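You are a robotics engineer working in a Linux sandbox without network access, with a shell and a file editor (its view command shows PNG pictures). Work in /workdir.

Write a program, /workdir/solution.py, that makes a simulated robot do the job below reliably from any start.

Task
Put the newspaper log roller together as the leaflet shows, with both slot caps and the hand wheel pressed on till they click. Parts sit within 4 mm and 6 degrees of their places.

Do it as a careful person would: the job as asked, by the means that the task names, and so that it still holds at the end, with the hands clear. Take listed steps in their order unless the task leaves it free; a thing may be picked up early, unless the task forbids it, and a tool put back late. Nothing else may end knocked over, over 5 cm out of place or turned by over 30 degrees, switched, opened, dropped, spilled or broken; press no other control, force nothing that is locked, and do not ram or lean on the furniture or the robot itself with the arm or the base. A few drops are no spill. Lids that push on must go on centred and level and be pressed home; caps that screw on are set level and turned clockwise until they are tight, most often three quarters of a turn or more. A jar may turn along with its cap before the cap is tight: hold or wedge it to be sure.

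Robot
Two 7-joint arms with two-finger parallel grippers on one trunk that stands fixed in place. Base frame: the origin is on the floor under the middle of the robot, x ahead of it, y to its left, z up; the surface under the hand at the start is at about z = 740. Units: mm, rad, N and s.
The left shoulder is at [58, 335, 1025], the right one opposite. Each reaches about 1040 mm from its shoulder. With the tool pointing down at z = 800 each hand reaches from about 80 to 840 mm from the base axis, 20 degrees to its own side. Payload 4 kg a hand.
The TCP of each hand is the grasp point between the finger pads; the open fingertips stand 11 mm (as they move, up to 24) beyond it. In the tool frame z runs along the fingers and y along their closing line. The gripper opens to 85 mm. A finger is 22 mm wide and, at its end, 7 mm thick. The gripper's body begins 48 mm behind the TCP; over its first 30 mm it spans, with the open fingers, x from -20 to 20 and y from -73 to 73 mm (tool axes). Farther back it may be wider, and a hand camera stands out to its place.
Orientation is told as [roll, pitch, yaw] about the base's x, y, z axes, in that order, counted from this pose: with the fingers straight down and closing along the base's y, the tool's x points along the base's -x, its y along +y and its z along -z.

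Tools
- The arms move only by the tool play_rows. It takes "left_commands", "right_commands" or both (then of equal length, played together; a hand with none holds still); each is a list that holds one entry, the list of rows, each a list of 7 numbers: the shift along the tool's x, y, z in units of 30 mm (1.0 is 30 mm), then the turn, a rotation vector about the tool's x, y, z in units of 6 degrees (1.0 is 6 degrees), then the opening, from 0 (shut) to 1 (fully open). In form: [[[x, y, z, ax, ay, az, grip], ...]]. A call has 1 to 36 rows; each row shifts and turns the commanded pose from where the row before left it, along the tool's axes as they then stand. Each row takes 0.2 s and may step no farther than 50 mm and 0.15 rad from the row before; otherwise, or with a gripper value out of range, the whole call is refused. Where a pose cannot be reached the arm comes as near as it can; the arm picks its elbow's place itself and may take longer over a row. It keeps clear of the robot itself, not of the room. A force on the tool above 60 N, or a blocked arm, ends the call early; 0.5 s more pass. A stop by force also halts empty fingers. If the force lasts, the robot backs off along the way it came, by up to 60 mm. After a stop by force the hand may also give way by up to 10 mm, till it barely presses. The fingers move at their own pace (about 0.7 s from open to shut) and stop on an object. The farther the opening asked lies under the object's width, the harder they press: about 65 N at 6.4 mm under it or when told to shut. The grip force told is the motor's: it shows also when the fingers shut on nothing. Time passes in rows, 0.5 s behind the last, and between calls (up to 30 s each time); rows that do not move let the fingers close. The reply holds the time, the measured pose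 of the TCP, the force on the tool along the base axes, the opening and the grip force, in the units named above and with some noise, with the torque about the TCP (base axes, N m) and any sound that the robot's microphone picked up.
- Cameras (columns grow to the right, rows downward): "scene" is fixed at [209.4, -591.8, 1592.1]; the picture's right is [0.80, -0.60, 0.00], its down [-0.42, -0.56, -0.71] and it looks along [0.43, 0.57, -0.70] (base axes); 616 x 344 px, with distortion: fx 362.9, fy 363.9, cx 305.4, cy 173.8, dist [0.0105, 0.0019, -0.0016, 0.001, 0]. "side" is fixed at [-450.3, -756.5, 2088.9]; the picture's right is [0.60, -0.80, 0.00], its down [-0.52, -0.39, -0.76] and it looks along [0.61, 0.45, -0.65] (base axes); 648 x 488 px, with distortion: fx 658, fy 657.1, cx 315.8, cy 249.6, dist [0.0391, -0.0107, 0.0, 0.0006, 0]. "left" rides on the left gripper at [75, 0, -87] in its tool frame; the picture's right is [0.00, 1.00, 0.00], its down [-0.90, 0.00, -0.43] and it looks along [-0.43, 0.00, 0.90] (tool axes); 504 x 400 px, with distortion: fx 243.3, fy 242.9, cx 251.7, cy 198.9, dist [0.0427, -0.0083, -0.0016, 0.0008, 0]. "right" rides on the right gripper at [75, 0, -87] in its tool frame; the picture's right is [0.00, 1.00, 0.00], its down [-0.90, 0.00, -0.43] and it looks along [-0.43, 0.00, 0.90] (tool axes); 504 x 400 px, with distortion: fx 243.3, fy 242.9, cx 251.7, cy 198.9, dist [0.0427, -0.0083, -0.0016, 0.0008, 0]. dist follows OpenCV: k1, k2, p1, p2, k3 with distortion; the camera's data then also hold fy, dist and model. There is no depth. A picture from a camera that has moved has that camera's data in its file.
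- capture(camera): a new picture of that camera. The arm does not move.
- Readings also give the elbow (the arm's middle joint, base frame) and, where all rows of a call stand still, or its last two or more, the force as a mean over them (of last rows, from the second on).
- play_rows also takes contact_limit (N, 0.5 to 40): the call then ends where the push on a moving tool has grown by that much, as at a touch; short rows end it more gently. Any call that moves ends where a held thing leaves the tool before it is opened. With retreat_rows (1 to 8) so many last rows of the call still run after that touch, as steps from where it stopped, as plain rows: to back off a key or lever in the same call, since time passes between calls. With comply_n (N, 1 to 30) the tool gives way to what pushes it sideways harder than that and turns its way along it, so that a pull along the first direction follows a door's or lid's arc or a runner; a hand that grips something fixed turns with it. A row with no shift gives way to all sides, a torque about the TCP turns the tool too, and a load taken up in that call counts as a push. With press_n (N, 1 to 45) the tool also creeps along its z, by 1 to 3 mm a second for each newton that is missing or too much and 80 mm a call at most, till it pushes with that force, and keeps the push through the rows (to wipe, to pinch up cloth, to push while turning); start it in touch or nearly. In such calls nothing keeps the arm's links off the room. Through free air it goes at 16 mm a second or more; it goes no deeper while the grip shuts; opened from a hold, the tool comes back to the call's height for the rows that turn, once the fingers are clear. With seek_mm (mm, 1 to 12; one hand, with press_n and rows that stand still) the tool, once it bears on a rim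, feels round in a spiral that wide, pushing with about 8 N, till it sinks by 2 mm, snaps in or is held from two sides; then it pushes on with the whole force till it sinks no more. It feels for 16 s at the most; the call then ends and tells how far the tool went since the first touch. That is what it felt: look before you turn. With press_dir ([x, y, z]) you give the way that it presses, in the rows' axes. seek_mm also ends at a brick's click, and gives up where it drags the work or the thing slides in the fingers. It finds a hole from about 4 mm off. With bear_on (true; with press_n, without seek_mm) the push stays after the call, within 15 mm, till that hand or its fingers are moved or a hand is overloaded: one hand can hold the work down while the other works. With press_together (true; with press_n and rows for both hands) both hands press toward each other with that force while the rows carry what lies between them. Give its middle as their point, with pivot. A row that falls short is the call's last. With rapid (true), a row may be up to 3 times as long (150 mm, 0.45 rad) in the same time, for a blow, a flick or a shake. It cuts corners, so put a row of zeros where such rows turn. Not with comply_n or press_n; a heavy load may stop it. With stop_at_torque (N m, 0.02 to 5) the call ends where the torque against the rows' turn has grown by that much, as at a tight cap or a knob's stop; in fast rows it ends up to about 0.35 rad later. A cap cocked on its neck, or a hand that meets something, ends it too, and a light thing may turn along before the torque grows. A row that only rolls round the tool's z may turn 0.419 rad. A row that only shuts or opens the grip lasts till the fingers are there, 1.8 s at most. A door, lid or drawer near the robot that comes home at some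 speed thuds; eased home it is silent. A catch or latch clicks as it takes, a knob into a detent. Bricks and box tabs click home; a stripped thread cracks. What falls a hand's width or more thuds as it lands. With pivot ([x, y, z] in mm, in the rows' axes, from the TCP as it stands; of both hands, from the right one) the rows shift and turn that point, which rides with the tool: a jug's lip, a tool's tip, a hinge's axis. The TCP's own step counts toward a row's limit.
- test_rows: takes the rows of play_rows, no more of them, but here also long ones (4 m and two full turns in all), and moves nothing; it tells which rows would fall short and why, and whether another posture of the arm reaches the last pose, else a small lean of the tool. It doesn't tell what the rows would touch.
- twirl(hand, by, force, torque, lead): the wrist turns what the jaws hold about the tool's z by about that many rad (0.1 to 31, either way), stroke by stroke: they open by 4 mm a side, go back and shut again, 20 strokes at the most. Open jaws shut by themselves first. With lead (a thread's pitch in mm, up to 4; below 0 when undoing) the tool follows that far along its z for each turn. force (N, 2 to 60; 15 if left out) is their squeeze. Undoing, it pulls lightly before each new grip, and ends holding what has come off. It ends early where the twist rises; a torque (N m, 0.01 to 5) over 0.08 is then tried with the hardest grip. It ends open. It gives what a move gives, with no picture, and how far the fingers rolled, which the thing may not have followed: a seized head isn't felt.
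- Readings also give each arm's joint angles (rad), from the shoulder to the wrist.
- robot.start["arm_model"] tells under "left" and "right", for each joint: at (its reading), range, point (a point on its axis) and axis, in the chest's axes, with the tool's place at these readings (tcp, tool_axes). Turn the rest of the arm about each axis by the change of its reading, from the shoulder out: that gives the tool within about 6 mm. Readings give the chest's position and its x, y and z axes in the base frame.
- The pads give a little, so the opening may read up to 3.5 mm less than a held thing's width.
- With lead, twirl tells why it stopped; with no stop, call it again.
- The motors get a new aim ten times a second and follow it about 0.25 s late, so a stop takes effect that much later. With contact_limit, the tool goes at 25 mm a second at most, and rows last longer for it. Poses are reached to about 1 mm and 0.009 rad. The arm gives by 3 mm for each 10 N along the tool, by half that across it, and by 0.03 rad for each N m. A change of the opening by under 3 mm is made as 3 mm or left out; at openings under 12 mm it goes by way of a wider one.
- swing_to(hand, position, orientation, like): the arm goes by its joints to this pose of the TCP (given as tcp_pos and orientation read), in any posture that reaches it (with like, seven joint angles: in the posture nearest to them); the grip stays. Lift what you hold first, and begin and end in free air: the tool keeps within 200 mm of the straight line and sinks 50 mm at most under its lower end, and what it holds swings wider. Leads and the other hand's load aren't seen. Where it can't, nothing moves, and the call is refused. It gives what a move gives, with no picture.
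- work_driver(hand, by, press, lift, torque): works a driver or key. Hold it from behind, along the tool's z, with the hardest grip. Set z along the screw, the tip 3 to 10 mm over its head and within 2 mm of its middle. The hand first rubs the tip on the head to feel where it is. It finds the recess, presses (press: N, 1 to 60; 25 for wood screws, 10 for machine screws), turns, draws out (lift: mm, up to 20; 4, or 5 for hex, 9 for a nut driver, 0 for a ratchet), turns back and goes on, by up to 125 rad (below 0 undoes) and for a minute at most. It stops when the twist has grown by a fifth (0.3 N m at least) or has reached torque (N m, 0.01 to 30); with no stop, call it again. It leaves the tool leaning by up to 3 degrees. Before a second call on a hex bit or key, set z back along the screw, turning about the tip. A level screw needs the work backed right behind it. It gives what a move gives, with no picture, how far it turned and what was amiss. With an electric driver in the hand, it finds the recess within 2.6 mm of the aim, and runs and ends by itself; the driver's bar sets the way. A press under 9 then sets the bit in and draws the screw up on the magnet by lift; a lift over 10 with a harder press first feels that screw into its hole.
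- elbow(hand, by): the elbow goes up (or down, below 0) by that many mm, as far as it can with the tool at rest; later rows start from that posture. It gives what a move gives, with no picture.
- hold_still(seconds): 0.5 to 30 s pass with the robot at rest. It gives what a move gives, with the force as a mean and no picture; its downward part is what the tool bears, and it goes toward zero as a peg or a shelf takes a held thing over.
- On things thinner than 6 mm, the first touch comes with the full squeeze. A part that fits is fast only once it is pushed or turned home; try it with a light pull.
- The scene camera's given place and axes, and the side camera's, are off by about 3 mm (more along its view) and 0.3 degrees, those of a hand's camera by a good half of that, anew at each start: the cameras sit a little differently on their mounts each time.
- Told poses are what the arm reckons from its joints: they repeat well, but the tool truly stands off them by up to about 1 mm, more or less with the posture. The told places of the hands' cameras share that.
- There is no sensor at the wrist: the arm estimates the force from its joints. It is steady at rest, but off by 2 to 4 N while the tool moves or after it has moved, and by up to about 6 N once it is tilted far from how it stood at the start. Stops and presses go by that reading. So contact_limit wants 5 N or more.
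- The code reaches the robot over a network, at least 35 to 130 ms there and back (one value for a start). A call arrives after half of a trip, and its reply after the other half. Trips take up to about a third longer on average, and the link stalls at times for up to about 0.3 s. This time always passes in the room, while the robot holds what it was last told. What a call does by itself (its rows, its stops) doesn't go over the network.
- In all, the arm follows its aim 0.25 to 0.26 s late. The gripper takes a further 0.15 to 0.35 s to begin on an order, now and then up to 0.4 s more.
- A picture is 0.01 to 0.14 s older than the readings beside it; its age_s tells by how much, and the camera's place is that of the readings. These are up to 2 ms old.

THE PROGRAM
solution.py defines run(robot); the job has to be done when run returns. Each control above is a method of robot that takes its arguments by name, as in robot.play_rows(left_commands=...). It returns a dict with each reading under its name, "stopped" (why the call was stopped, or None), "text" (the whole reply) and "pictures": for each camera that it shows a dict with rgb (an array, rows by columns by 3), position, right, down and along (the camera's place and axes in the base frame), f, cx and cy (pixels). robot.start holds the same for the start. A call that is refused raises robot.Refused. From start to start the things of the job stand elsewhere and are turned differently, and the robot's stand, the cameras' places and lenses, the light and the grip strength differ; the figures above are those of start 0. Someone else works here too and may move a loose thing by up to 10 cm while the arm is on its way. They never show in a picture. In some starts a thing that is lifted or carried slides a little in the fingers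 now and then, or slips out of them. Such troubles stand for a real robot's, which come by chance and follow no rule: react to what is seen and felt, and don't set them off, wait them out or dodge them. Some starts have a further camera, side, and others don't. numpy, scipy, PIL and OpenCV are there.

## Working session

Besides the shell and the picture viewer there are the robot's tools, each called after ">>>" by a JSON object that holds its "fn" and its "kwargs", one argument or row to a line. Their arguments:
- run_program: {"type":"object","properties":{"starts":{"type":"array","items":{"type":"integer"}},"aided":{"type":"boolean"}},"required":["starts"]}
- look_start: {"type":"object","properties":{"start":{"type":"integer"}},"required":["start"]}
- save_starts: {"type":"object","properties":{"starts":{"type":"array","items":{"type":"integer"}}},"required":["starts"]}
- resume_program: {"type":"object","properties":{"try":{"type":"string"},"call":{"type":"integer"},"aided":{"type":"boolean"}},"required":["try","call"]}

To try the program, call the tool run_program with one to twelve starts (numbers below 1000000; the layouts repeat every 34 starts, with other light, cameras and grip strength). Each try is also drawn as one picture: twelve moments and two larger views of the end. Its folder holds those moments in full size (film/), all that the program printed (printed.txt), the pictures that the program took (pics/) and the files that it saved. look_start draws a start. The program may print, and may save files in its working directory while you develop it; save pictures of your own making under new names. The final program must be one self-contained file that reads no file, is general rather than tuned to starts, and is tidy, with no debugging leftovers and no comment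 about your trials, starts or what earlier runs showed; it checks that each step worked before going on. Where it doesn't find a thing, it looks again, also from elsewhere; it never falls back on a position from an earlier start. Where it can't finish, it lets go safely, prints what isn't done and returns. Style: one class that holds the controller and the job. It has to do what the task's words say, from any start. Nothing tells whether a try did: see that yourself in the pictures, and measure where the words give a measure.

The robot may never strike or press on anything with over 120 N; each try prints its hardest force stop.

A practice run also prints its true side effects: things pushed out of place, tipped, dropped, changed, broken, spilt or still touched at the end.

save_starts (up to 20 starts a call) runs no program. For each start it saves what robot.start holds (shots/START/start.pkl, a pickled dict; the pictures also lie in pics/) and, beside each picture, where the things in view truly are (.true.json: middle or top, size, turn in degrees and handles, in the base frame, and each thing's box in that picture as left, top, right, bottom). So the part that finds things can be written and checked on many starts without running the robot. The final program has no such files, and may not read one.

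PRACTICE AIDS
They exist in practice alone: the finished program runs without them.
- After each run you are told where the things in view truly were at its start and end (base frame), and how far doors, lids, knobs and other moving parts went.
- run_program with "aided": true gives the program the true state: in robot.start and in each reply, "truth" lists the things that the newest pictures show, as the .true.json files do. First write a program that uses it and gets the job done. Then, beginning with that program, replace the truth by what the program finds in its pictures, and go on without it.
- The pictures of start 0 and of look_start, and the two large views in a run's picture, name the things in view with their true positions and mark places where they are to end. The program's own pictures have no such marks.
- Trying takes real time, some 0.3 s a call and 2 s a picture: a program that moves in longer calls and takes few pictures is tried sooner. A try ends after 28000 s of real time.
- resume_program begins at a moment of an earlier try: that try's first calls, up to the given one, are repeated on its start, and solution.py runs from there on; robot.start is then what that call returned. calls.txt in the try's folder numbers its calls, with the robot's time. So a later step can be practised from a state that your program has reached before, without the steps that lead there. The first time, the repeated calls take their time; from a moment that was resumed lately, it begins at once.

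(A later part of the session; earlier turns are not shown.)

```bash
cd /workdir && cat src/c_vision.py
```

```text
# Seeing

LIKELY, SURE = 0.3, 0.45
FLIPS = [SAME] + [turned(axis, 180) for axis in range(3)]


def colours_of(image):
    """The picture scaled to the table's white, and a mask for each colour of the things."""
    logs = np.log(image + 5)
    tint = logs[..., :2] - logs[..., 1:]
    light = image.mean(2)
    plain = (light > 0.7 * np.percentile(light, 90)) & (np.abs(tint[..., 0] - np.median(tint[light > np.percentile(light, 85)][:, 0])) < 0.05)
    image = image / np.median(image[plain], axis=0)
    logs = np.log(image + 0.02)
    red, yellow, light = logs[..., 0] - logs[..., 1], logs[..., 1] - logs[..., 2], image.mean(2)
    grey = (np.abs(red) < 0.09) & (np.abs(yellow) < 0.16)
    around = cv2.medianBlur(np.clip(150 * light, 0, 255).astype(np.uint8), 61) / 150
    return image * 200, dict(
        blue=(yellow < -0.14) & (red < -0.06),
        green=(red < -0.09) & (yellow > 0.08),
        yellow=(yellow > 0.68) & (red > 0.05),
        wood=(red > 0.09) & (yellow > 0.2) & (yellow < 0.7),
        dark=(light < 0.5) & (np.abs(red) < 0.13) & (np.abs(yellow) < 0.2),
        brass=(red > 0.06) & (yellow > 0.2),
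        steel=grey & (light > 0.3),
        shine=grey & (light > 0.3) & (np.abs(light - np.maximum(around, 0.8)) > 0.12),
        print=light < 0.6,
        white=grey & (light > 0.8))


def view_of(picture, hand, tool, opening, mount):
    """A hand camera's picture with all that is needed to measure in it."""
    T = np.eye(4)
    T[:3] = np.column_stack([picture[key] for key in ('right', 'down', 'along', 'position')])
    T[:3, :3] = Rotation.from_matrix(T[:3, :3]).as_matrix()
    image, colours = colours_of(cv2.GaussianBlur(picture['rgb'].astype(np.float32), (0, 0), 0.7))
    return Data(T=T @ mount, image=image, colours=colours, size=np.array(image.shape[1::-1]),
                focus=np.array([picture['f'], picture.get('fy', picture['f'])]),
                centre=np.array([picture['cx'], picture['cy']]), lens=picture.get('dist', np.zeros(5)),
                hand=hand, opening=opening, gripper=Data(shape=gripper_shape(round(opening)), T=tool))


def project(view, points):
    local = (points - view.T[:3, 3]) @ view.T[:3, :3]
    x, y = np.clip(local[:, :2] / np.maximum(local[:, 2:], 1e-3), -1.6, 1.6).T
    k1, k2, p1, p2, k3 = view.lens
    r2 = x * x + y * y
    scale = 1 + r2 * (k1 + r2 * (k2 + r2 * k3))
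    return np.c_[x * scale + 2 * p1 * x * y + p2 * (r2 + 2 * x * x),
                 y * scale + 2 * p2 * x * y + p1 * (r2 + 2 * y * y)] * view.focus + view.centre


def rays(view, pixels):
    bent = (np.asarray(pixels) - view.centre) / view.focus
    local = np.c_[bent / (1 + view.lens[0] * (bent * bent).sum(1, keepdims=True)), np.ones(len(bent))]
    return local @ view.T[:3, :3].T / norm(local, axis=1, keepdims=True)


def on_level(view, pixel, z):
    """Where the ray of this pixel meets the level z."""
    ray = rays(view, [pixel])[0]
    return view.T[:3, 3] + ray * (z - view.T[2, 3]) / min(ray[2], -0.05)


def in_sight(view, points, others):
    """The indices of the points that lie in the picture, with none of these things before them."""
    pixels = project(view, points)
    index = np.flatnonzero(((pixels > 3) & (pixels < view.size - 4)).all(1))
    if not len(index):
        return index
    eye, middle = view.T[:3, 3], points[index].mean(0)
    spread, way = norm(points[index] - middle, axis=1).max(), middle - eye
    near = [view.gripper] if view.gripper else []
    for thing in others:
        offset = carry(thing.T, thing.shape.centre) - eye
        if norm(offset - way * np.clip(offset @ way / (way @ way), 0, 1)) < spread + thing.shape.radius:
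            near.append(thing)
    return index[~hidden(walls_of(near), points[index], eye, 0.8)] if near else index


def edges_in_sight(view, thing, others, outline_only=False):
    """The edge samples that the camera should see: points, directions and weights."""
    model = thing.shape
    eye = carry(inv(thing.T), view.T[:3, 3])
    first, second = (((eye - model.points) * normal).sum(1) > 0 for normal in model.normals)
    index = np.flatnonzero(np.where(model.smooth | outline_only, first ^ second, first | second))
    index = index[in_sight(view, carry(thing.T, model.points[index]), [t for t in others if t is not thing])]
    index = index[~hidden(model.walls, model.points[index], eye, -0.02)]
    return carry(thing.T, model.points[index]), model.along[index] @ thing.T[:3, :3].T, model.weight[index]


def across_edges(view, points, along, reach):
    """For each edge sample: its pixel and normal, and along that the offsets, colours, contrasts and their peaks."""
    pixels = project(view, points)
    tangent = project(view, points + 0.2 * along) - pixels
    tangent /= norm(tangent, axis=1, keepdims=True) + 1e-9
    normal = tangent[:, ::-1] * [1, -1]
    steps = np.arange(-reach - 1, reach + 1.01, 0.5)
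    line = pixels[:, None] + steps[:, None] * normal[:, None]
    profile = sum(cv2.remap(view.image, (line + side * tangent[:, None]).astype(np.float32), None, cv2.INTER_LINEAR,
                            borderMode=cv2.BORDER_REPLICATE) for side in (-1.2, 0, 1.2)) / 3
    slope = norm(profile[:, 2:] - profile[:, :-2], axis=2)
    return pixels, normal, steps[1:-1], profile, slope, (slope[:, 1:-1] >= slope[:, :-2]) & (slope[:, 1:-1] > slope[:, 2:])


def find_edges(view, points, along, reach):
    """For each edge sample: its pixel and normal, the offset to the nearest clear edge, and its strength."""
    pixels, normal, steps, profile, slope, peaks = across_edges(view, points, along, reach)
    merit = peaks * np.minimum(slope[:, 1:-1], 25) * np.exp(-0.5 * (steps[1:-1] / (0.6 * reach)) ** 2)
    best, rows = merit.argmax(1) + 1, np.arange(len(points))
    before, top, after = (slope[rows, best + k] for k in (-1, 0, 1))
    offset = steps[best] + 0.25 * (before - after) / np.minimum(before - 2 * top + after, -1e-6)
    # Blur shifts an edge toward its darker side.
    ends = [profile[rows, np.clip(best + 1 + k, 0, len(steps) + 1)].mean(1) + 1 for k in (-4, 4)]
    offset += 0.3 * np.log(ends[1] / ends[0])
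    found = merit.max(1) > 0
    return pixels, normal, offset * found, top * found


def freedom(members, frame, mm, degrees):
    """Lets these things or views move together, by about so much along and round a frame's axes.

    Without a frame each moves in its own axes.
    """
    return Data(members=[(m, SAME if frame is None else inv(m.T) @ frame) for m in members],
                sigma=np.r_[np.broadcast_to(mm, 3), np.radians(np.broadcast_to(degrees, 3))] + 1e-6)


def lying(thing):
    """The freedom of a thing that lies on the table, or else anyhow."""
    height, tilt = (0, 0) if thing.way else (4, 4)
    return freedom([thing], pose(thing.T[:3, 3]), (20, 20, height), (tilt, tilt, 15))


def leverage(view, thing, points, normal, free):
    """By how many pixels each edge sample moves along its normal with each of this freedom's six motions."""
    pixels, rows = project(view, points), np.zeros((len(points), 6))
    slope = np.column_stack([((project(view, points + step) - pixels) * normal).sum(1) / 0.01 for step in 0.01 * np.eye(3)])
    for member, local in free.members:
        if member is thing or member is view:
            frame = member.T @ local
            effect = np.c_[slope @ frame[:3, :3], np.cross(points - frame[:3, 3], slope) @ frame[:3, :3]]
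            rows += effect if member is thing else -effect
    return rows


def displace(free, change):
    for member, local in free.members:
        member.T = member.T @ local @ pose(change[:3], change[3:]) @ inv(local)


def fit(pairs, freedoms, others, doubt):
    """Moves things and views, off by up to doubt mm, till each pair of a view and a thing agrees in its edges."""
    sigma = np.concatenate([f.sigma for f in freedoms])
    moved = np.zeros(len(sigma))
    for span in np.geomspace(doubt, 0.7, 3 + int(2 * np.log(doubt))):
        matrix, vector = np.diag(1 / sigma ** 2), -moved / sigma ** 2
        for view, thing in pairs:
            points, along, weight = edges_in_sight(view, thing, others)
            if len(points) < 3:
                continue
            reach = max(1.5, span * view.focus[0] / norm(points.mean(0) - view.T[:3, 3]))
            _, normal, offset, strength = find_edges(view, points, along, reach)
            weight = weight * np.clip((strength - 2.5) / 10, 0, 1) / (1 + (offset / (0.3 * reach)) ** 2) ** 2
            rows = np.hstack([leverage(view, thing, points, normal, free) for free in freedoms])
            matrix += rows.T @ (rows * weight[:, None])
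            vector += rows.T @ (weight * offset)
        step = np.linalg.solve(matrix, vector)
        moved += step
        for free, change in zip(freedoms, step.reshape(-1, 6)):
            displace(free, change)


def locate(pairs, free, others):
    """Fits things whose edges may be mistaken for their neighbours: it starts from the best of thousands of moves."""
    moves = np.random.default_rng(0).normal(0, 1.2, (4000, 6)) * (np.arange(4000) > 0)[:, None]
    merit, reach = -0.5 * (moves ** 2).sum(1), 30
    for view, thing in pairs:
        points, along, weight = edges_in_sight(view, thing, others)
        if len(points) >= 3:
            _, normal, steps, _, slope, peaks = across_edges(view, points, along, reach)
            clear = peaks * np.clip((slope[:, 1:-1] - 2.5) / 10, 0, 1)
            clear = np.max([np.roll(clear, k, axis=1) * (1 - abs(k) / 4) for k in range(-3, 4)], axis=0)
            offsets = (moves * free.sigma) @ leverage(view, thing, points, normal, free).T
            columns = np.clip(np.rint(2 * (offsets - steps[1])), 0, clear.shape[1] - 1).astype(int)
            merit += clear[np.arange(len(points)), columns] @ weight
    displace(free, moves[merit.argmax()] * free.sigma)
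    fit(pairs, [free], others, 1.5)


def coloured(view, colour, points, others):
    """For those of the points that are in sight: whether the picture has this colour there."""
    columns, rows = project(view, points[in_sight(view, points, others)]).round().astype(int).T
    return view.colours[colour][rows, columns]


def evidence(thing, views, others):
    """How much of the thing these views show, and the shares of its colour and outline found there."""
    others = [t for t in others if t is not thing]
    colour, collar, outline, found = [], [], np.zeros(3), np.zeros(3)
    for view in views:
        shown = coloured(view, thing.kind.colour, carry(thing.T, thing.shape.core), others)
        if len(shown) < 5:
            continue
        colour += list(shown)
        if thing.kind is SPINDLE and len(shown := coloured(view, 'brass', carry(thing.T, COLLAR), others)):
            collar.append(shown.any())
        points, along, weight = edges_in_sight(view, thing, others, outline_only=True)
        if len(points):
            _, _, offset, strength = find_edges(view, points, along, 2.5)
            direction = np.abs(along @ thing.T[:3, :3]).argmax(1)
            outline += np.bincount(direction, weight, 3)
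            found += np.bincount(direction, weight * np.clip((strength - 2.5) / 4, 0, 1)
                                 * np.clip(2 - np.abs(offset), 0, 1), 3)
    share = sum(colour) / max(len(colour), 1) * (0.5 + 0.5 * np.mean(collar) if collar else 1)
    edges = (found / np.sqrt(outline + 1)).sum() / max((outline / np.sqrt(outline + 1)).sum(), 1)
    return Data(seen=len(colour) / len(thing.shape.core), colour=share, edges=edges, score=share * edges)


def silhouette(view, solids, T, origin=(0, 0), size=None):
    canvas = np.zeros(tuple(view.size if size is None else size)[::-1], np.uint8)
    for solid in solids:
        corners = ((project(view, carry(T, solid)) - origin) * 16).astype(np.int32)
        cv2.fillConvexPoly(canvas, cv2.convexHull(corners), 1, cv2.LINE_8, 4)
    return canvas


def patches_of(view, kind):
    """Where the table shows the colour by which this kind of thing stands out."""
    mask = view.colours['shine' if kind is SPINDLE else kind.colour]
    white = cv2.findNonZero(cv2.erode(view.colours['white'].astype(np.uint8), np.ones((7, 7))))
    if white is None:
        return mask
    return mask & (cv2.fillConvexPoly(np.zeros(mask.shape, np.uint8), cv2.convexHull(white), 1) > 0)


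def colour_map(view, kind, others):
    """+1 where the picture has this kind's colour, -1 where not, and 0 where a known thing is."""
    known = silhouette(view, view.gripper.shape.solids, view.gripper.T)
    for thing in others:
        known |= silhouette(view, thing.shape.solids, thing.T)
    return (2 * patches_of(view, kind).astype(np.float32) - 1) * (cv2.dilate(known, np.ones((5, 5))) == 0)


def template(view, model, T):
    """Weights that add up to 1 on a colour map that shows the model alone, and their top left pixel."""
    pixels = project(view, carry(T, np.vstack(model.body)))
    origin = np.floor(pixels.min(0)).astype(int) - 5
    inside = silhouette(view, model.body, T, origin, np.ceil(pixels.max(0)).astype(int) + 6 - origin)
    border = cv2.dilate(inside, np.ones((9, 9), np.uint8)) - inside
    return (0.65 * inside / max(inside.sum(), 1) - 0.35 * border / max(border.sum(), 1)).astype(np.float32), origin


def guesses(kind, lies, view, others):
    """Rough poses in which a thing of this kind, in one of these lies, would explain a patch of its colour."""
    signs = colour_map(view, kind, others)
    patches = cv2.morphologyEx((signs > 0).astype(np.uint8), cv2.MORPH_OPEN, np.ones((3, 3)))
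    _, _, stats, middles = cv2.connectedComponentsWithStats(cv2.dilate(patches, np.ones((3, 3))))
    margin = 400
    signs = np.pad(signs, margin)
    extent = np.ptp(np.vstack(kind.shape.body), axis=0)
    step = np.clip(30 * np.sort(extent)[1] / extent.max(), 4, 12)
    both_ways = any(apart(twin, HALF_TURN[1])[1] < 1 for twin in kind.twins)
    result = []
    for (left, top, width, height, area), middle in zip(stats[1:], middles[1:]):
        for way in lies:
            spot = on_level(view, middle, TABLE + carry(way.T, kind.shape.centre)[2])
            if not all(low < c < high for c, (low, high) in zip(spot, TABLE_AREA)):
                continue
            for yaw in np.arange(0, 180 if both_ways and abs(way.T[2, 2]) > 0.5 else 360, step):
                T = turned(2, yaw) @ way.T
                T[:3, 3] = spot - T[:3, :3] @ kind.shape.centre
                weights, origin = template(view, kind.shape, T)
                if area < 0.15 * (weights > 0).sum() or max(weights.shape) > margin:
                    break
                slack = np.minimum(np.abs([width, height] - np.array(weights.shape[::-1])) // 2 + 12, 100)
                x, y = np.maximum(origin - slack + margin, 0)
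                window = signs[y:y + weights.shape[0] + 2 * slack[1], x:x + weights.shape[1] + 2 * slack[0]]
                _, score, _, at = cv2.minMaxLoc(cv2.matchTemplate(window, weights, cv2.TM_CCORR))
                if score > 0.3:
                    pixel = project(view, spot[None])[0] + np.add(at, (x, y)) - margin - origin
                    T[:3, 3] += on_level(view, pixel, spot[2]) - spot
                    result.append(thing_at(kind, T, way, score))
    return result


def mismatch(kind, A, B):
    """The distance and the least angle between two poses of a thing, counting its look-alike attitudes."""
    relative = A[:3, :3].T @ B[:3, :3]
    best = max(np.trace(relative @ twin[:3, :3]) for twin in kind.twins)
    return norm(A[:3, 3] - B[:3, 3]), np.degrees(np.arccos(np.clip((best - 1) / 2, -1, 1)))


def in_place(part, T):
    return np.less(mismatch(part.kind, part.T, T), (3.3, 5)).all()


def best_of(rough, views, others, tries=12):
    """Fits the most likely of these rough poses and returns the one with the best evidence, or None."""
    tried, best = [], None
    for guess in sorted(rough, key=lambda g: -g.score):
        kind = guess.kind
        if any(way is guess.way and np.less(mismatch(kind, T, guess.T), (7, 10)).all() for way, T in tried):
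            continue
        tried.append((guess.way, guess.T))
        fit([(view, guess) for view in views], [lying(guess)], others + rests_of([guess]), 10)
        proof = evidence(guess, views, others + rests_of([guess]))
        guess.score = proof.score * proof.seen / (proof.seen + 0.2) * (1 if guess.way is kind.lies[0] else 0.85)
        if best is None or guess.score > best.score:
            best = guess
        if len(tried) == tries or best.score > 0.78:
            break
    return best


def better(*things):
    return max(filter(None, things), key=lambda thing: thing.score, default=None)


def find(kind, views, others, hints=(), lies=None):
    """A thing of this kind that these views show on the table besides the known ones, or None."""
    lies = lies or [way for way in kind.lies if apart(way.T, SAME)[1] < 1]
    best = best_of(hints, views, others)
    if best is None or best.score < 0.7:
        rough = sorted((g for view in views for g in guesses(kind, lies, view, others)), key=lambda g: -g.score)[:150]
        for guess in rough:
            core = carry(guess.T, kind.shape.core[:40])
            shown = np.concatenate([coloured(view, kind.colour, core, others) for view in views])
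            guess.score *= (shown.sum() / (len(shown) + 1)) ** 2 * (1 if guess.way is kind.lies[0] else 0.8)
        best = better(best, best_of(rough, views, others))
    return best if best is not None and best.score > LIKELY else None


def clues(view, kind, others):
    """Where the picture has this kind's colour unexplained, and up to what height a thing may be hidden at each pixel."""
    alike = silhouette(view, view.gripper.shape.solids, view.gripper.T)
    cover = np.zeros(alike.shape, np.float32)
    for thing in others:
        same = thing.kind.colour == kind.colour or {thing.kind.colour, kind.colour} <= {'dark', 'steel', 'print'}
        for solid in thing.shape.solids:
            mask = silhouette(view, [solid], thing.T)
            cover = np.maximum(cover, mask * np.float32(carry(thing.T, solid)[:, 2].max()))
            if same or all(solid is not part for part in thing.shape.body):
                alike |= mask
    known = (cover > 0).astype(np.uint8)
    unsure = (cv2.dilate(alike, np.ones((5, 5))) > 0) | (cv2.dilate(known, np.ones((5, 5))) > known)
    fresh = cv2.morphologyEx((patches_of(view, kind) & ~unsure).astype(np.uint8), cv2.MORPH_OPEN, np.ones((2, 2))) > 0
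    cover[unsure | view.colours[kind.colour] & (kind is not SPINDLE)] = np.inf
    return Data(view=view, fresh=fresh, cover=cover)


def votes(clue, points):
    """+1 for the points that lie before a fresh patch, -1 for those that cannot be part of the thing, else 0."""
    pixels = project(clue.view, points)
    inside = ((pixels > 0) & (pixels < clue.view.size - 1)).all(1)
    columns, rows = (pixels * inside[:, None]).round().astype(int).T
    return inside * np.where(clue.fresh[rows, columns], 1.0, -1.0 * (points[:, 2] > clue.cover[rows, columns]))


def evolve(kind, marks, spot, others, rng):
    """Breeds poses near this spot, in any attitude, till they fill the fresh patches and nothing else."""
    model, eyes, ways = kind.shape, [], []
    for clue in marks:
        way = rays(clue.view, np.argwhere(clue.fresh)[:, ::-1])
        way = rng.permutation(way[norm(np.cross(way, spot - clue.view.T[:3, 3]), axis=1) < model.radius + 10])[:40]
        eyes, ways = eyes + [clue.view.T[:3, 3]] * len(way), ways + list(way)
    if not ways:
        return []
    eyes, ways, core = np.array(eyes), np.array(ways), model.core[:40] - model.centre
    half = np.ptp(np.vstack(model.body), axis=0) / 2
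    near = [t for t in others if gap(walls_of([t]), spot[None])[0] < model.radius + 10]

    def merit(places, turns):
        R = turns.as_matrix()
        points = (places[:, None] + core @ R.transpose(0, 2, 1)).reshape(-1, 3)
        filled = sum(votes(clue, points) for clue in marks) / len(marks)
        if near:
            filled -= 2 * (gap(walls_of(near), points) < -1)
        start, way = (eyes - places[:, None]) @ R, ways @ R + 1e-9
        crossings = np.array([(side * half - start) / way for side in (-1, 1)])
        covered = (crossings.min(0).max(2) < crossings.max(0).min(2)).mean(1)
        sunk = np.maximum(TABLE - points[:, 2], 0)
        return (filled - sunk / 2).reshape(len(places), -1).mean(1) + covered

    count = 1500
    places = spot + rng.normal(0, 0.2 * model.radius, (count, 3))
    turns = (Rotation.from_rotvec(rng.normal(0, 0.25, (count, 3))) * Rotation.from_rotvec(UP * rng.uniform(0, 7, (count, 1)))
             * Rotation.from_matrix([kind.lies[k].T[:3, :3] for k in rng.integers(len(kind.lies), size=count)]))
    for spread in np.geomspace(0.25, 0.015, 14):
        parents = np.repeat(np.argsort(-merit(places, turns))[:25], 12)
        noise = rng.normal(0, spread, (2, len(parents), 3)) * (np.arange(len(parents)) % 12 > 0)[:, None]
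        places, turns = places[parents] + 0.5 * model.radius * noise[0], Rotation.from_rotvec(noise[1]) * turns[parents]
    T = pose(places[0], turns[0].as_rotvec())
    return [thing_at(kind, T @ flip @ pose(-model.centre)) for flip in FLIPS]


def hunt(kind, views, others):
    """The thing of this kind that best explains the fresh patches of its colour, however it lies; or None."""
    marks = [clues(view, kind, others) for view in views]
    grid = box(*(np.arange(low, high, 8) for low, high in TABLE_AREA), TABLE + np.arange(6, 150, 12))
    tally = sum(votes(clue, grid) for clue in marks)
    best, rng = None, np.random.default_rng(0)
    for _ in range(3):
        if tally.max() < 2 or best and best.score > 0.6:
            break
        around = norm(grid - grid[tally.argmax()], axis=1) < 2 * kind.shape.radius
        spot = grid[around & (tally >= 0.7 * tally.max())].mean(0)
        tally[around] = 0
        shown = [clue for clue in marks if len(in_sight(clue.view, spot[None], []))]
        best = better(best, best_of(evolve(kind, shown, spot, others, rng), [clue.view for clue in shown], others))
    return best if best is not None and best.score > LIKELY else None


def hollowness(cap, views):
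    """How much darker than its rim the middle of a cap's underside looks; a middling value if it is out of sight."""
    middle = box(np.linspace(-14, 14, 15), (-2.5, 0, 2.5), (-8,))
    border = box(np.linspace(-18, 18, 19), (-8.2, 8.2), (-8,))
    shades = []
    for view in views:
        way = view.T[:3, 3] - carry(cap.T, (0, 0, -8))
        if way @ cap.T[:3, 2] < -0.12 * norm(way) and len(in_sight(view, carry(cap.T, middle), [])) > 30:
            inner, outer = (np.median(cv2.remap(view.image, project(view, carry(cap.T, points))[None].astype(np.float32),
                                                None, cv2.INTER_LINEAR)) for points in (middle, border))
            shades.append(1 - inner / max(outer, 1))
    return max(shades, default=0.45)


def right_way_up(part, views):
    """Settles where the open side of a cap or of the trough is, which their outlines do not tell."""
    over = thing_at(part.kind, part.T @ UPSIDE_DOWN, part.way)
    if part.kind is CAP and hollowness(over, views) > hollowness(part, views):
        return over
    return over if part.kind is TROUGH and part.T[2, 2] < 0 else part


def overlap(view, thing, others):
    """The share of the thing's outline that has its colour just inside and another just outside."""
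    points, along, weight = edges_in_sight(view, thing, others, outline_only=True)
    if not len(points):
        return 0
    pixels, normal, _, _ = find_edges(view, points, along, 1.5)
    body = silhouette(view, thing.shape.body, thing.T)
    sides = [tuple(np.clip(pixels + side * normal, 0, view.size - 1).round().astype(int).T[::-1]) for side in (2, -2)]
    change = [np.subtract(*(mask[side].astype(int) for side in sides)) for mask in (body, view.colours[thing.kind.colour])]
    direction = np.abs(along @ thing.T[:3, :3]).argmax(1)
    found, outline = (np.bincount(direction, weight * share, 3) for share in (change[0] * change[1], np.abs(change[0])))
    return (found / np.sqrt(outline + 1)).sum() / max((outline / np.sqrt(outline + 1)).sum(), 1)


def in_fingers(view, held, others):
    """Where a held part is: it may have slid down between the pads, and be turned there if the grasp is in doubt."""
    tool, options = view.gripper.T, []
    for gripped, slide, turn in product(held.gripped, range(0, 25, 6), (0, -8, 8, -16, 16) if held.doubtful else [0]):
        part = thing_at(held.kind, shifted(tool @ turned(1, turn) @ gripped, -UP * slide))
        play = ((3, 0.3, 3), (0.3, 2.5, 0.3)) if held.doubtful else ((1.5, 0.3, 1.5), 0.3)
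        locate([(view, part)], freedom([part], tool, *play), others)
        part.score = evidence(part, [view], others).score
        options.append((part.score + overlap(view, part, others) - 0.015 * apart(part.T, tool @ gripped)[0], part))
    return max(options, key=lambda option: option[0])[1]


def as_seen(view, machine, others):
    """The things of the machine, moved together to where this view shows them."""
    machine = [Data(**vars(thing)) for thing in machine]
    together = freedom(machine, machine[0].T, (2, 2, 0.7), (0.05, 0.05, 0.25))
    locate([(view, thing) for thing in machine], together, machine + others)
    return machine


def calibrate(views, base):
    """Corrects these views for how each hand's camera sits on its mount, and returns the corrections."""
    own = {hand: [view for view in views if view.hand == hand] for hand in HANDS}
    bare = {hand: [Data(**{**vars(view), 'gripper': None}) for view in own[hand]] for hand in HANDS}
    told = {hand: bare[hand][0].T for hand in HANDS}
    pairs = [(view, base) for view in views]
    pads = [(copy, Data(shape=pad_shape(view.opening), T=view.gripper.T))
            for hand in HANDS for view, copy in zip(own[hand], bare[hand])]
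    for stage, doubt in ((pairs, 8), (pairs + pads, 5)):
        freedoms = [freedom(own[hand] + bare[hand], None, (1, 1, 2), 0.17) for hand in HANDS]
        freedoms += [lying(base)] + [freedom([view], None, 0.4, 0.03) for view in views]
        fit(stage, freedoms, [], doubt)
    return {hand: inv(told[hand]) @ bare[hand][0].T for hand in HANDS}
```

```bash
cd /workdir && cat src/d_reach.py
```

```text
# Reaching and holding

DOWN = np.diag([-1.0, 1.0, -1.0, 1.0])
UPPER_ARM, FOREARM, WRIST = 420.7, 314.4, 309.5
OPEN = 85
SKEWS = np.array([0, 4, -4, 8, -8, 12, -12, 16, -16])
SKEW_TURNS = [np.array([turned(axis, skew) for skew in SKEWS]) for axis in (0, 1)]


def hand_pose(x, y, z, yaw, lean_x=0, lean_y=0):
    """The tool's pose: fingers down, turned by yaw, then leaned about the base's x and y."""
    return pose((x, y, z), (lean_x, lean_y, 0)) @ pose(turn=(0, 0, yaw)) @ DOWN


def arm_state(shoulder, tools):
    """For tool poses: the way from shoulder to wrist, the yaw that suits the wrist best, and the twist from it."""
    arm = tools[..., :3, 3] - WRIST * tools[..., :3, 2] - shoulder
    easy = np.arctan2(arm[..., 1], arm[..., 0]) + np.pi
    yaw = np.arctan2(-tools[..., 1, 0] - tools[..., 0, 1], tools[..., 1, 1] - tools[..., 0, 0])
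    return arm, easy, (yaw - easy + np.pi) % (2 * np.pi) - np.pi


def stance(shoulder, T):
    """The arguments of hand_pose() for this pose, with the yaw that the wrist can reach."""
    _, easy, twist = arm_state(shoulder, T)
    lean = np.cross(T[:3, 2], UP)
    lean *= np.arctan2(norm(lean), -T[2, 2]) / (norm(lean) + 1e-12)
    return np.r_[T[:3, 3], easy + twist, lean[:2]]


def strain(shoulder, tools, most_twist=2.6):
    """How awkward these tool poses are for the arm; infinite where it cannot take them."""
    arm, _, twist = arm_state(shoulder, tools)
    stretch, level = norm(arm, axis=-1), norm(arm[..., :2], axis=-1)
    slope = np.arctan2(arm[..., 2], level) - np.arccos(np.clip(
        (FOREARM ** 2 + stretch ** 2 - UPPER_ARM ** 2) / (2 * FOREARM * stretch), -1, 1))
    bend = np.arccos(np.clip(np.cos(slope) * (arm[..., :2] * tools[..., :2, 2]).sum(-1) / level
                             + np.sin(slope) * tools[..., 2, 2], -1, 1))
    lean = np.arccos(np.clip(-tools[..., 2, 2], -1, 1))
    possible = (stretch > 290) & (stretch < 726) & (np.abs(twist) < most_twist) & (bend > 0.25) & (bend < 1.97) & (lean < 1.15)
    return np.where(possible, (lean / 0.45) ** 2 + (twist / 2.2) ** 4 + np.maximum(stretch - 690, 0) / 50, np.inf)


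def reaches(shoulder, T):
    return np.isfinite(strain(shoulder, T, np.pi))


def within_reach(shoulder, T):
    """This pose, leaned outward as far as the arm needs it; unchanged if no lean helps."""
    axis = np.cross(T[:3, 3] - shoulder, UP)
    for lean in np.arange(0, 1.1, 0.04):
        leaned = pose(T[:3, 3], lean * axis / norm(axis)) @ shifted(T, -T[:3, 3])
        if reaches(shoulder, leaned):
            return leaned
    return T


def path(shoulder, poses, step, turn=0.14):
    """The poses, at most so far apart, on the way from the first of these through all others."""
    stances = [stance(shoulder, T) for T in poses]
    for a, b in zip(stances, stances[1:]):
        count = int(max(norm((b - a)[:3]) / step, (abs(b[3] - a[3]) + norm((b - a)[4:])) / turn)) + 1
        yield from (hand_pose(*(a + (b - a) * k / count)) for k in range(1, count + 1))


def clearance(points, tools, things):
    """How near these points of the hand come to the things and the table, in any of these tool poses."""
    least = np.inf
    for tool in tools:
        placed = carry(tool, points)
        least = min(least, placed[:, 2].min() - TABLE)
        for thing in things:
            local = carry(inv(thing.T), placed)
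            near = norm(local - thing.shape.centre, axis=1) < thing.shape.radius + 30
            if near.any():
                least = min(least, gap(thing.shape.walls, local[near]).min())
    return least


def route_for(shoulder, start, target, load, things):
    """That way to the target, straight or from one of its sides, on which the load passes the fewest tall things."""
    hazards = [(walls_of([thing]), corners[:, 2].min(), corners[:, 2].max() - TABLE)
               for thing in things for corners in [carry(thing.T, np.vstack(thing.shape.solids))]]

    def risk(route):
        shadows = np.vstack([carry(T, load) for T in route]) * (1, 1, 0)
        near = [(2 + top / 15) * np.clip(1 - gap(walls, shadows + UP * (foot + 4)).reshape(len(route), -1).min(1) / 50, 0, 1)
                for walls, foot, top in hazards]
        off_limits = [not reaches(shoulder, within_reach(shoulder, T)) for T in route[::3]]
        return len(route) + np.max(near, axis=0).sum() + 30 * sum(off_limits)

    sides = [shifted(target, carry(turned(2, yaw), (distance, 0, 0))) for yaw, distance in product(range(0, 360, 45), (110, 190))]
    detours = [[], *([side] for side in sides), *([shifted(start, (side - start)[:3, 3]), side] for side in sides)]
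    return min(([start, *path(shoulder, [start, *detour, target], 25)] for detour in detours), key=risk)


def grasps(kind, hold):
    """The tool's poses in a part's axes for this way to hold it, square and askew, each with a cost.

    A grasp is watched if the hand's camera sees the part's end.
    """
    across = np.eye(3)[hold.axis]
    poses, costs, watched = [], [], []
    for point, (rank, bite), side, angle in product(hold.points, enumerate(hold.bites), (1, -1), range(0, 360, 6)):
        z = turned(hold.axis, angle)[:3, :3] @ -UP
        T = pose(z * (bite - tip_reach(hold.width)))
        T[:3, :3] = np.column_stack([np.cross(side * across, z), side * across, z])
        poses.append(shifted(SKEW_TURNS[1 - hold.axis] @ T, point))
        costs.append(rank + abs(point[1]) / 30 + (hold is not kind.grips[0]))
        corners = carry(inv(poses[-1][0]), kind.shape.body[0]) - CAMERA
        watched.append((corners[:, 0] < 0.16 * corners[:, 2]).all())
    return Data(hold=hold, T=np.array(poses), cost=np.array(costs), watched=np.array(watched))


def effort(shoulder, width, tools, shift):
    """The strain of gripping in these poses and of moving on by the shift; infinite where the table is in the way."""
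    result = np.maximum(strain(shoulder, tools), strain(shoulder, shifted(tools, shift)))
    points = hand_points(width)
    possible = tools[np.isfinite(result)]
    lowest = (possible[:, 2, :3] @ points[ConvexHull(points).vertices].T).min(1) + possible[:, 2, 3]
    result[np.isfinite(result)] += np.where(lowest > TABLE + 1.5, 0, np.inf)
    return result


def plans(shoulders, ways, part, goal):
    """The grasps with which an arm reaches both the part and its goal, each with its easiest poses at both ends.

    A part on the bare table may be taken with the pads a little askew; it mostly rights itself between them.
    """
    twins = np.array(part.kind.twins)
    count = len(SKEWS) if part.way and not part.way.rest else 1
    for way, hand in product(ways, HANDS):
        ends = effort(shoulders[hand], way.hold.width, goal.T @ twins @ way.T[:, :1], -goal.way * (goal.depth + 7))
        usable = np.flatnonzero(np.isfinite(ends.min(1)) & (way.watched | bool(goal.lie)))
        takes = (twins[:, None] @ way.T[usable, None, :count]).reshape(len(usable), len(twins) * count, 4, 4)
        starts = effort(shoulders[hand], way.hold.width, part.T @ takes, UP * 25) + np.tile((SKEWS[:count] / 5) ** 2, len(twins))
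        for k, take, start in zip(usable, takes, starts):
            if np.isfinite(least := way.cost[k] + start.min() + ends[k].min() + apart(part.T, goal.T)[0] / 100):
                yield Data(hand=hand, part=part, goal=goal, hold=way.hold, grasp=way.T[k, 0], cost=least,
                           takes=[(start[i] - start.min(), take[i], way.T[k, i % count]) for i in np.argsort(start)[:4]],
                           twins=[(ends[k, i] - ends[k].min(), twins[i]) for i in np.argsort(ends[k])[:4]])


def completed(plan, things, openings):
    """Gives the plan its easiest poses in which the hand touches nothing else; None if there are none.

    For each pose that was tried on the part, openings keeps how wide the fingers can be there.
    """
    width, goal = plan.hold.width, plan.goal
    others = [thing for thing in things if thing is not plan.part]
    rise = [UP * height for height in (0, 12, 30, 60)]

    def free(opening, tool, shifts, obstacles, margin):
        return all(clearance(hand_points(opening), [shifted(tool, shift)], obstacles) > margin for shift in shifts)

    def widest(tool):
        if tool.tobytes() not in openings:
            sizes = np.minimum(width + np.array([26, 18, 12]), OPEN).tolist() * free(width, tool, rise[:1], others, 1.5)
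            openings[tool.tobytes()] = next((size for size in sizes if free(size, tool, rise, things, 2)), None)
        return openings[tool.tobytes()]

    takes = ((cost, take, askew, opening) for cost, take, askew in plan.takes
             if cost < np.inf and (opening := widest(plan.part.T @ take)))
    twins = ((cost, twin) for cost, twin in plan.twins
             if cost < np.inf and free(width + 5, shifted(goal.T @ twin @ plan.grasp, UP * goal.let_go),
                                       rise + [-goal.way * (goal.depth + 7)], others, 1.5))
    if (start := next(takes, None)) and (end := next(twins, None)):
        (first, plan.take, askew, plan.opening), (second, plan.twin) = start, end
        plan.gripped = [inv(plan.grasp)] + [inv(askew)] * (not np.allclose(askew, plan.grasp))
        plan.cost += first + second
        return plan
    return None


def easiest(options, things, openings):
    """The completed plan of the least cost among these, or None."""
    best = None
    for plan in sorted(options, key=lambda option: option.cost)[:2000]:
        if best and plan.cost >= best.cost:
            break
        if completed(plan, things, openings) and (best is None or plan.cost < best.cost):
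            best = plan
    return best
```

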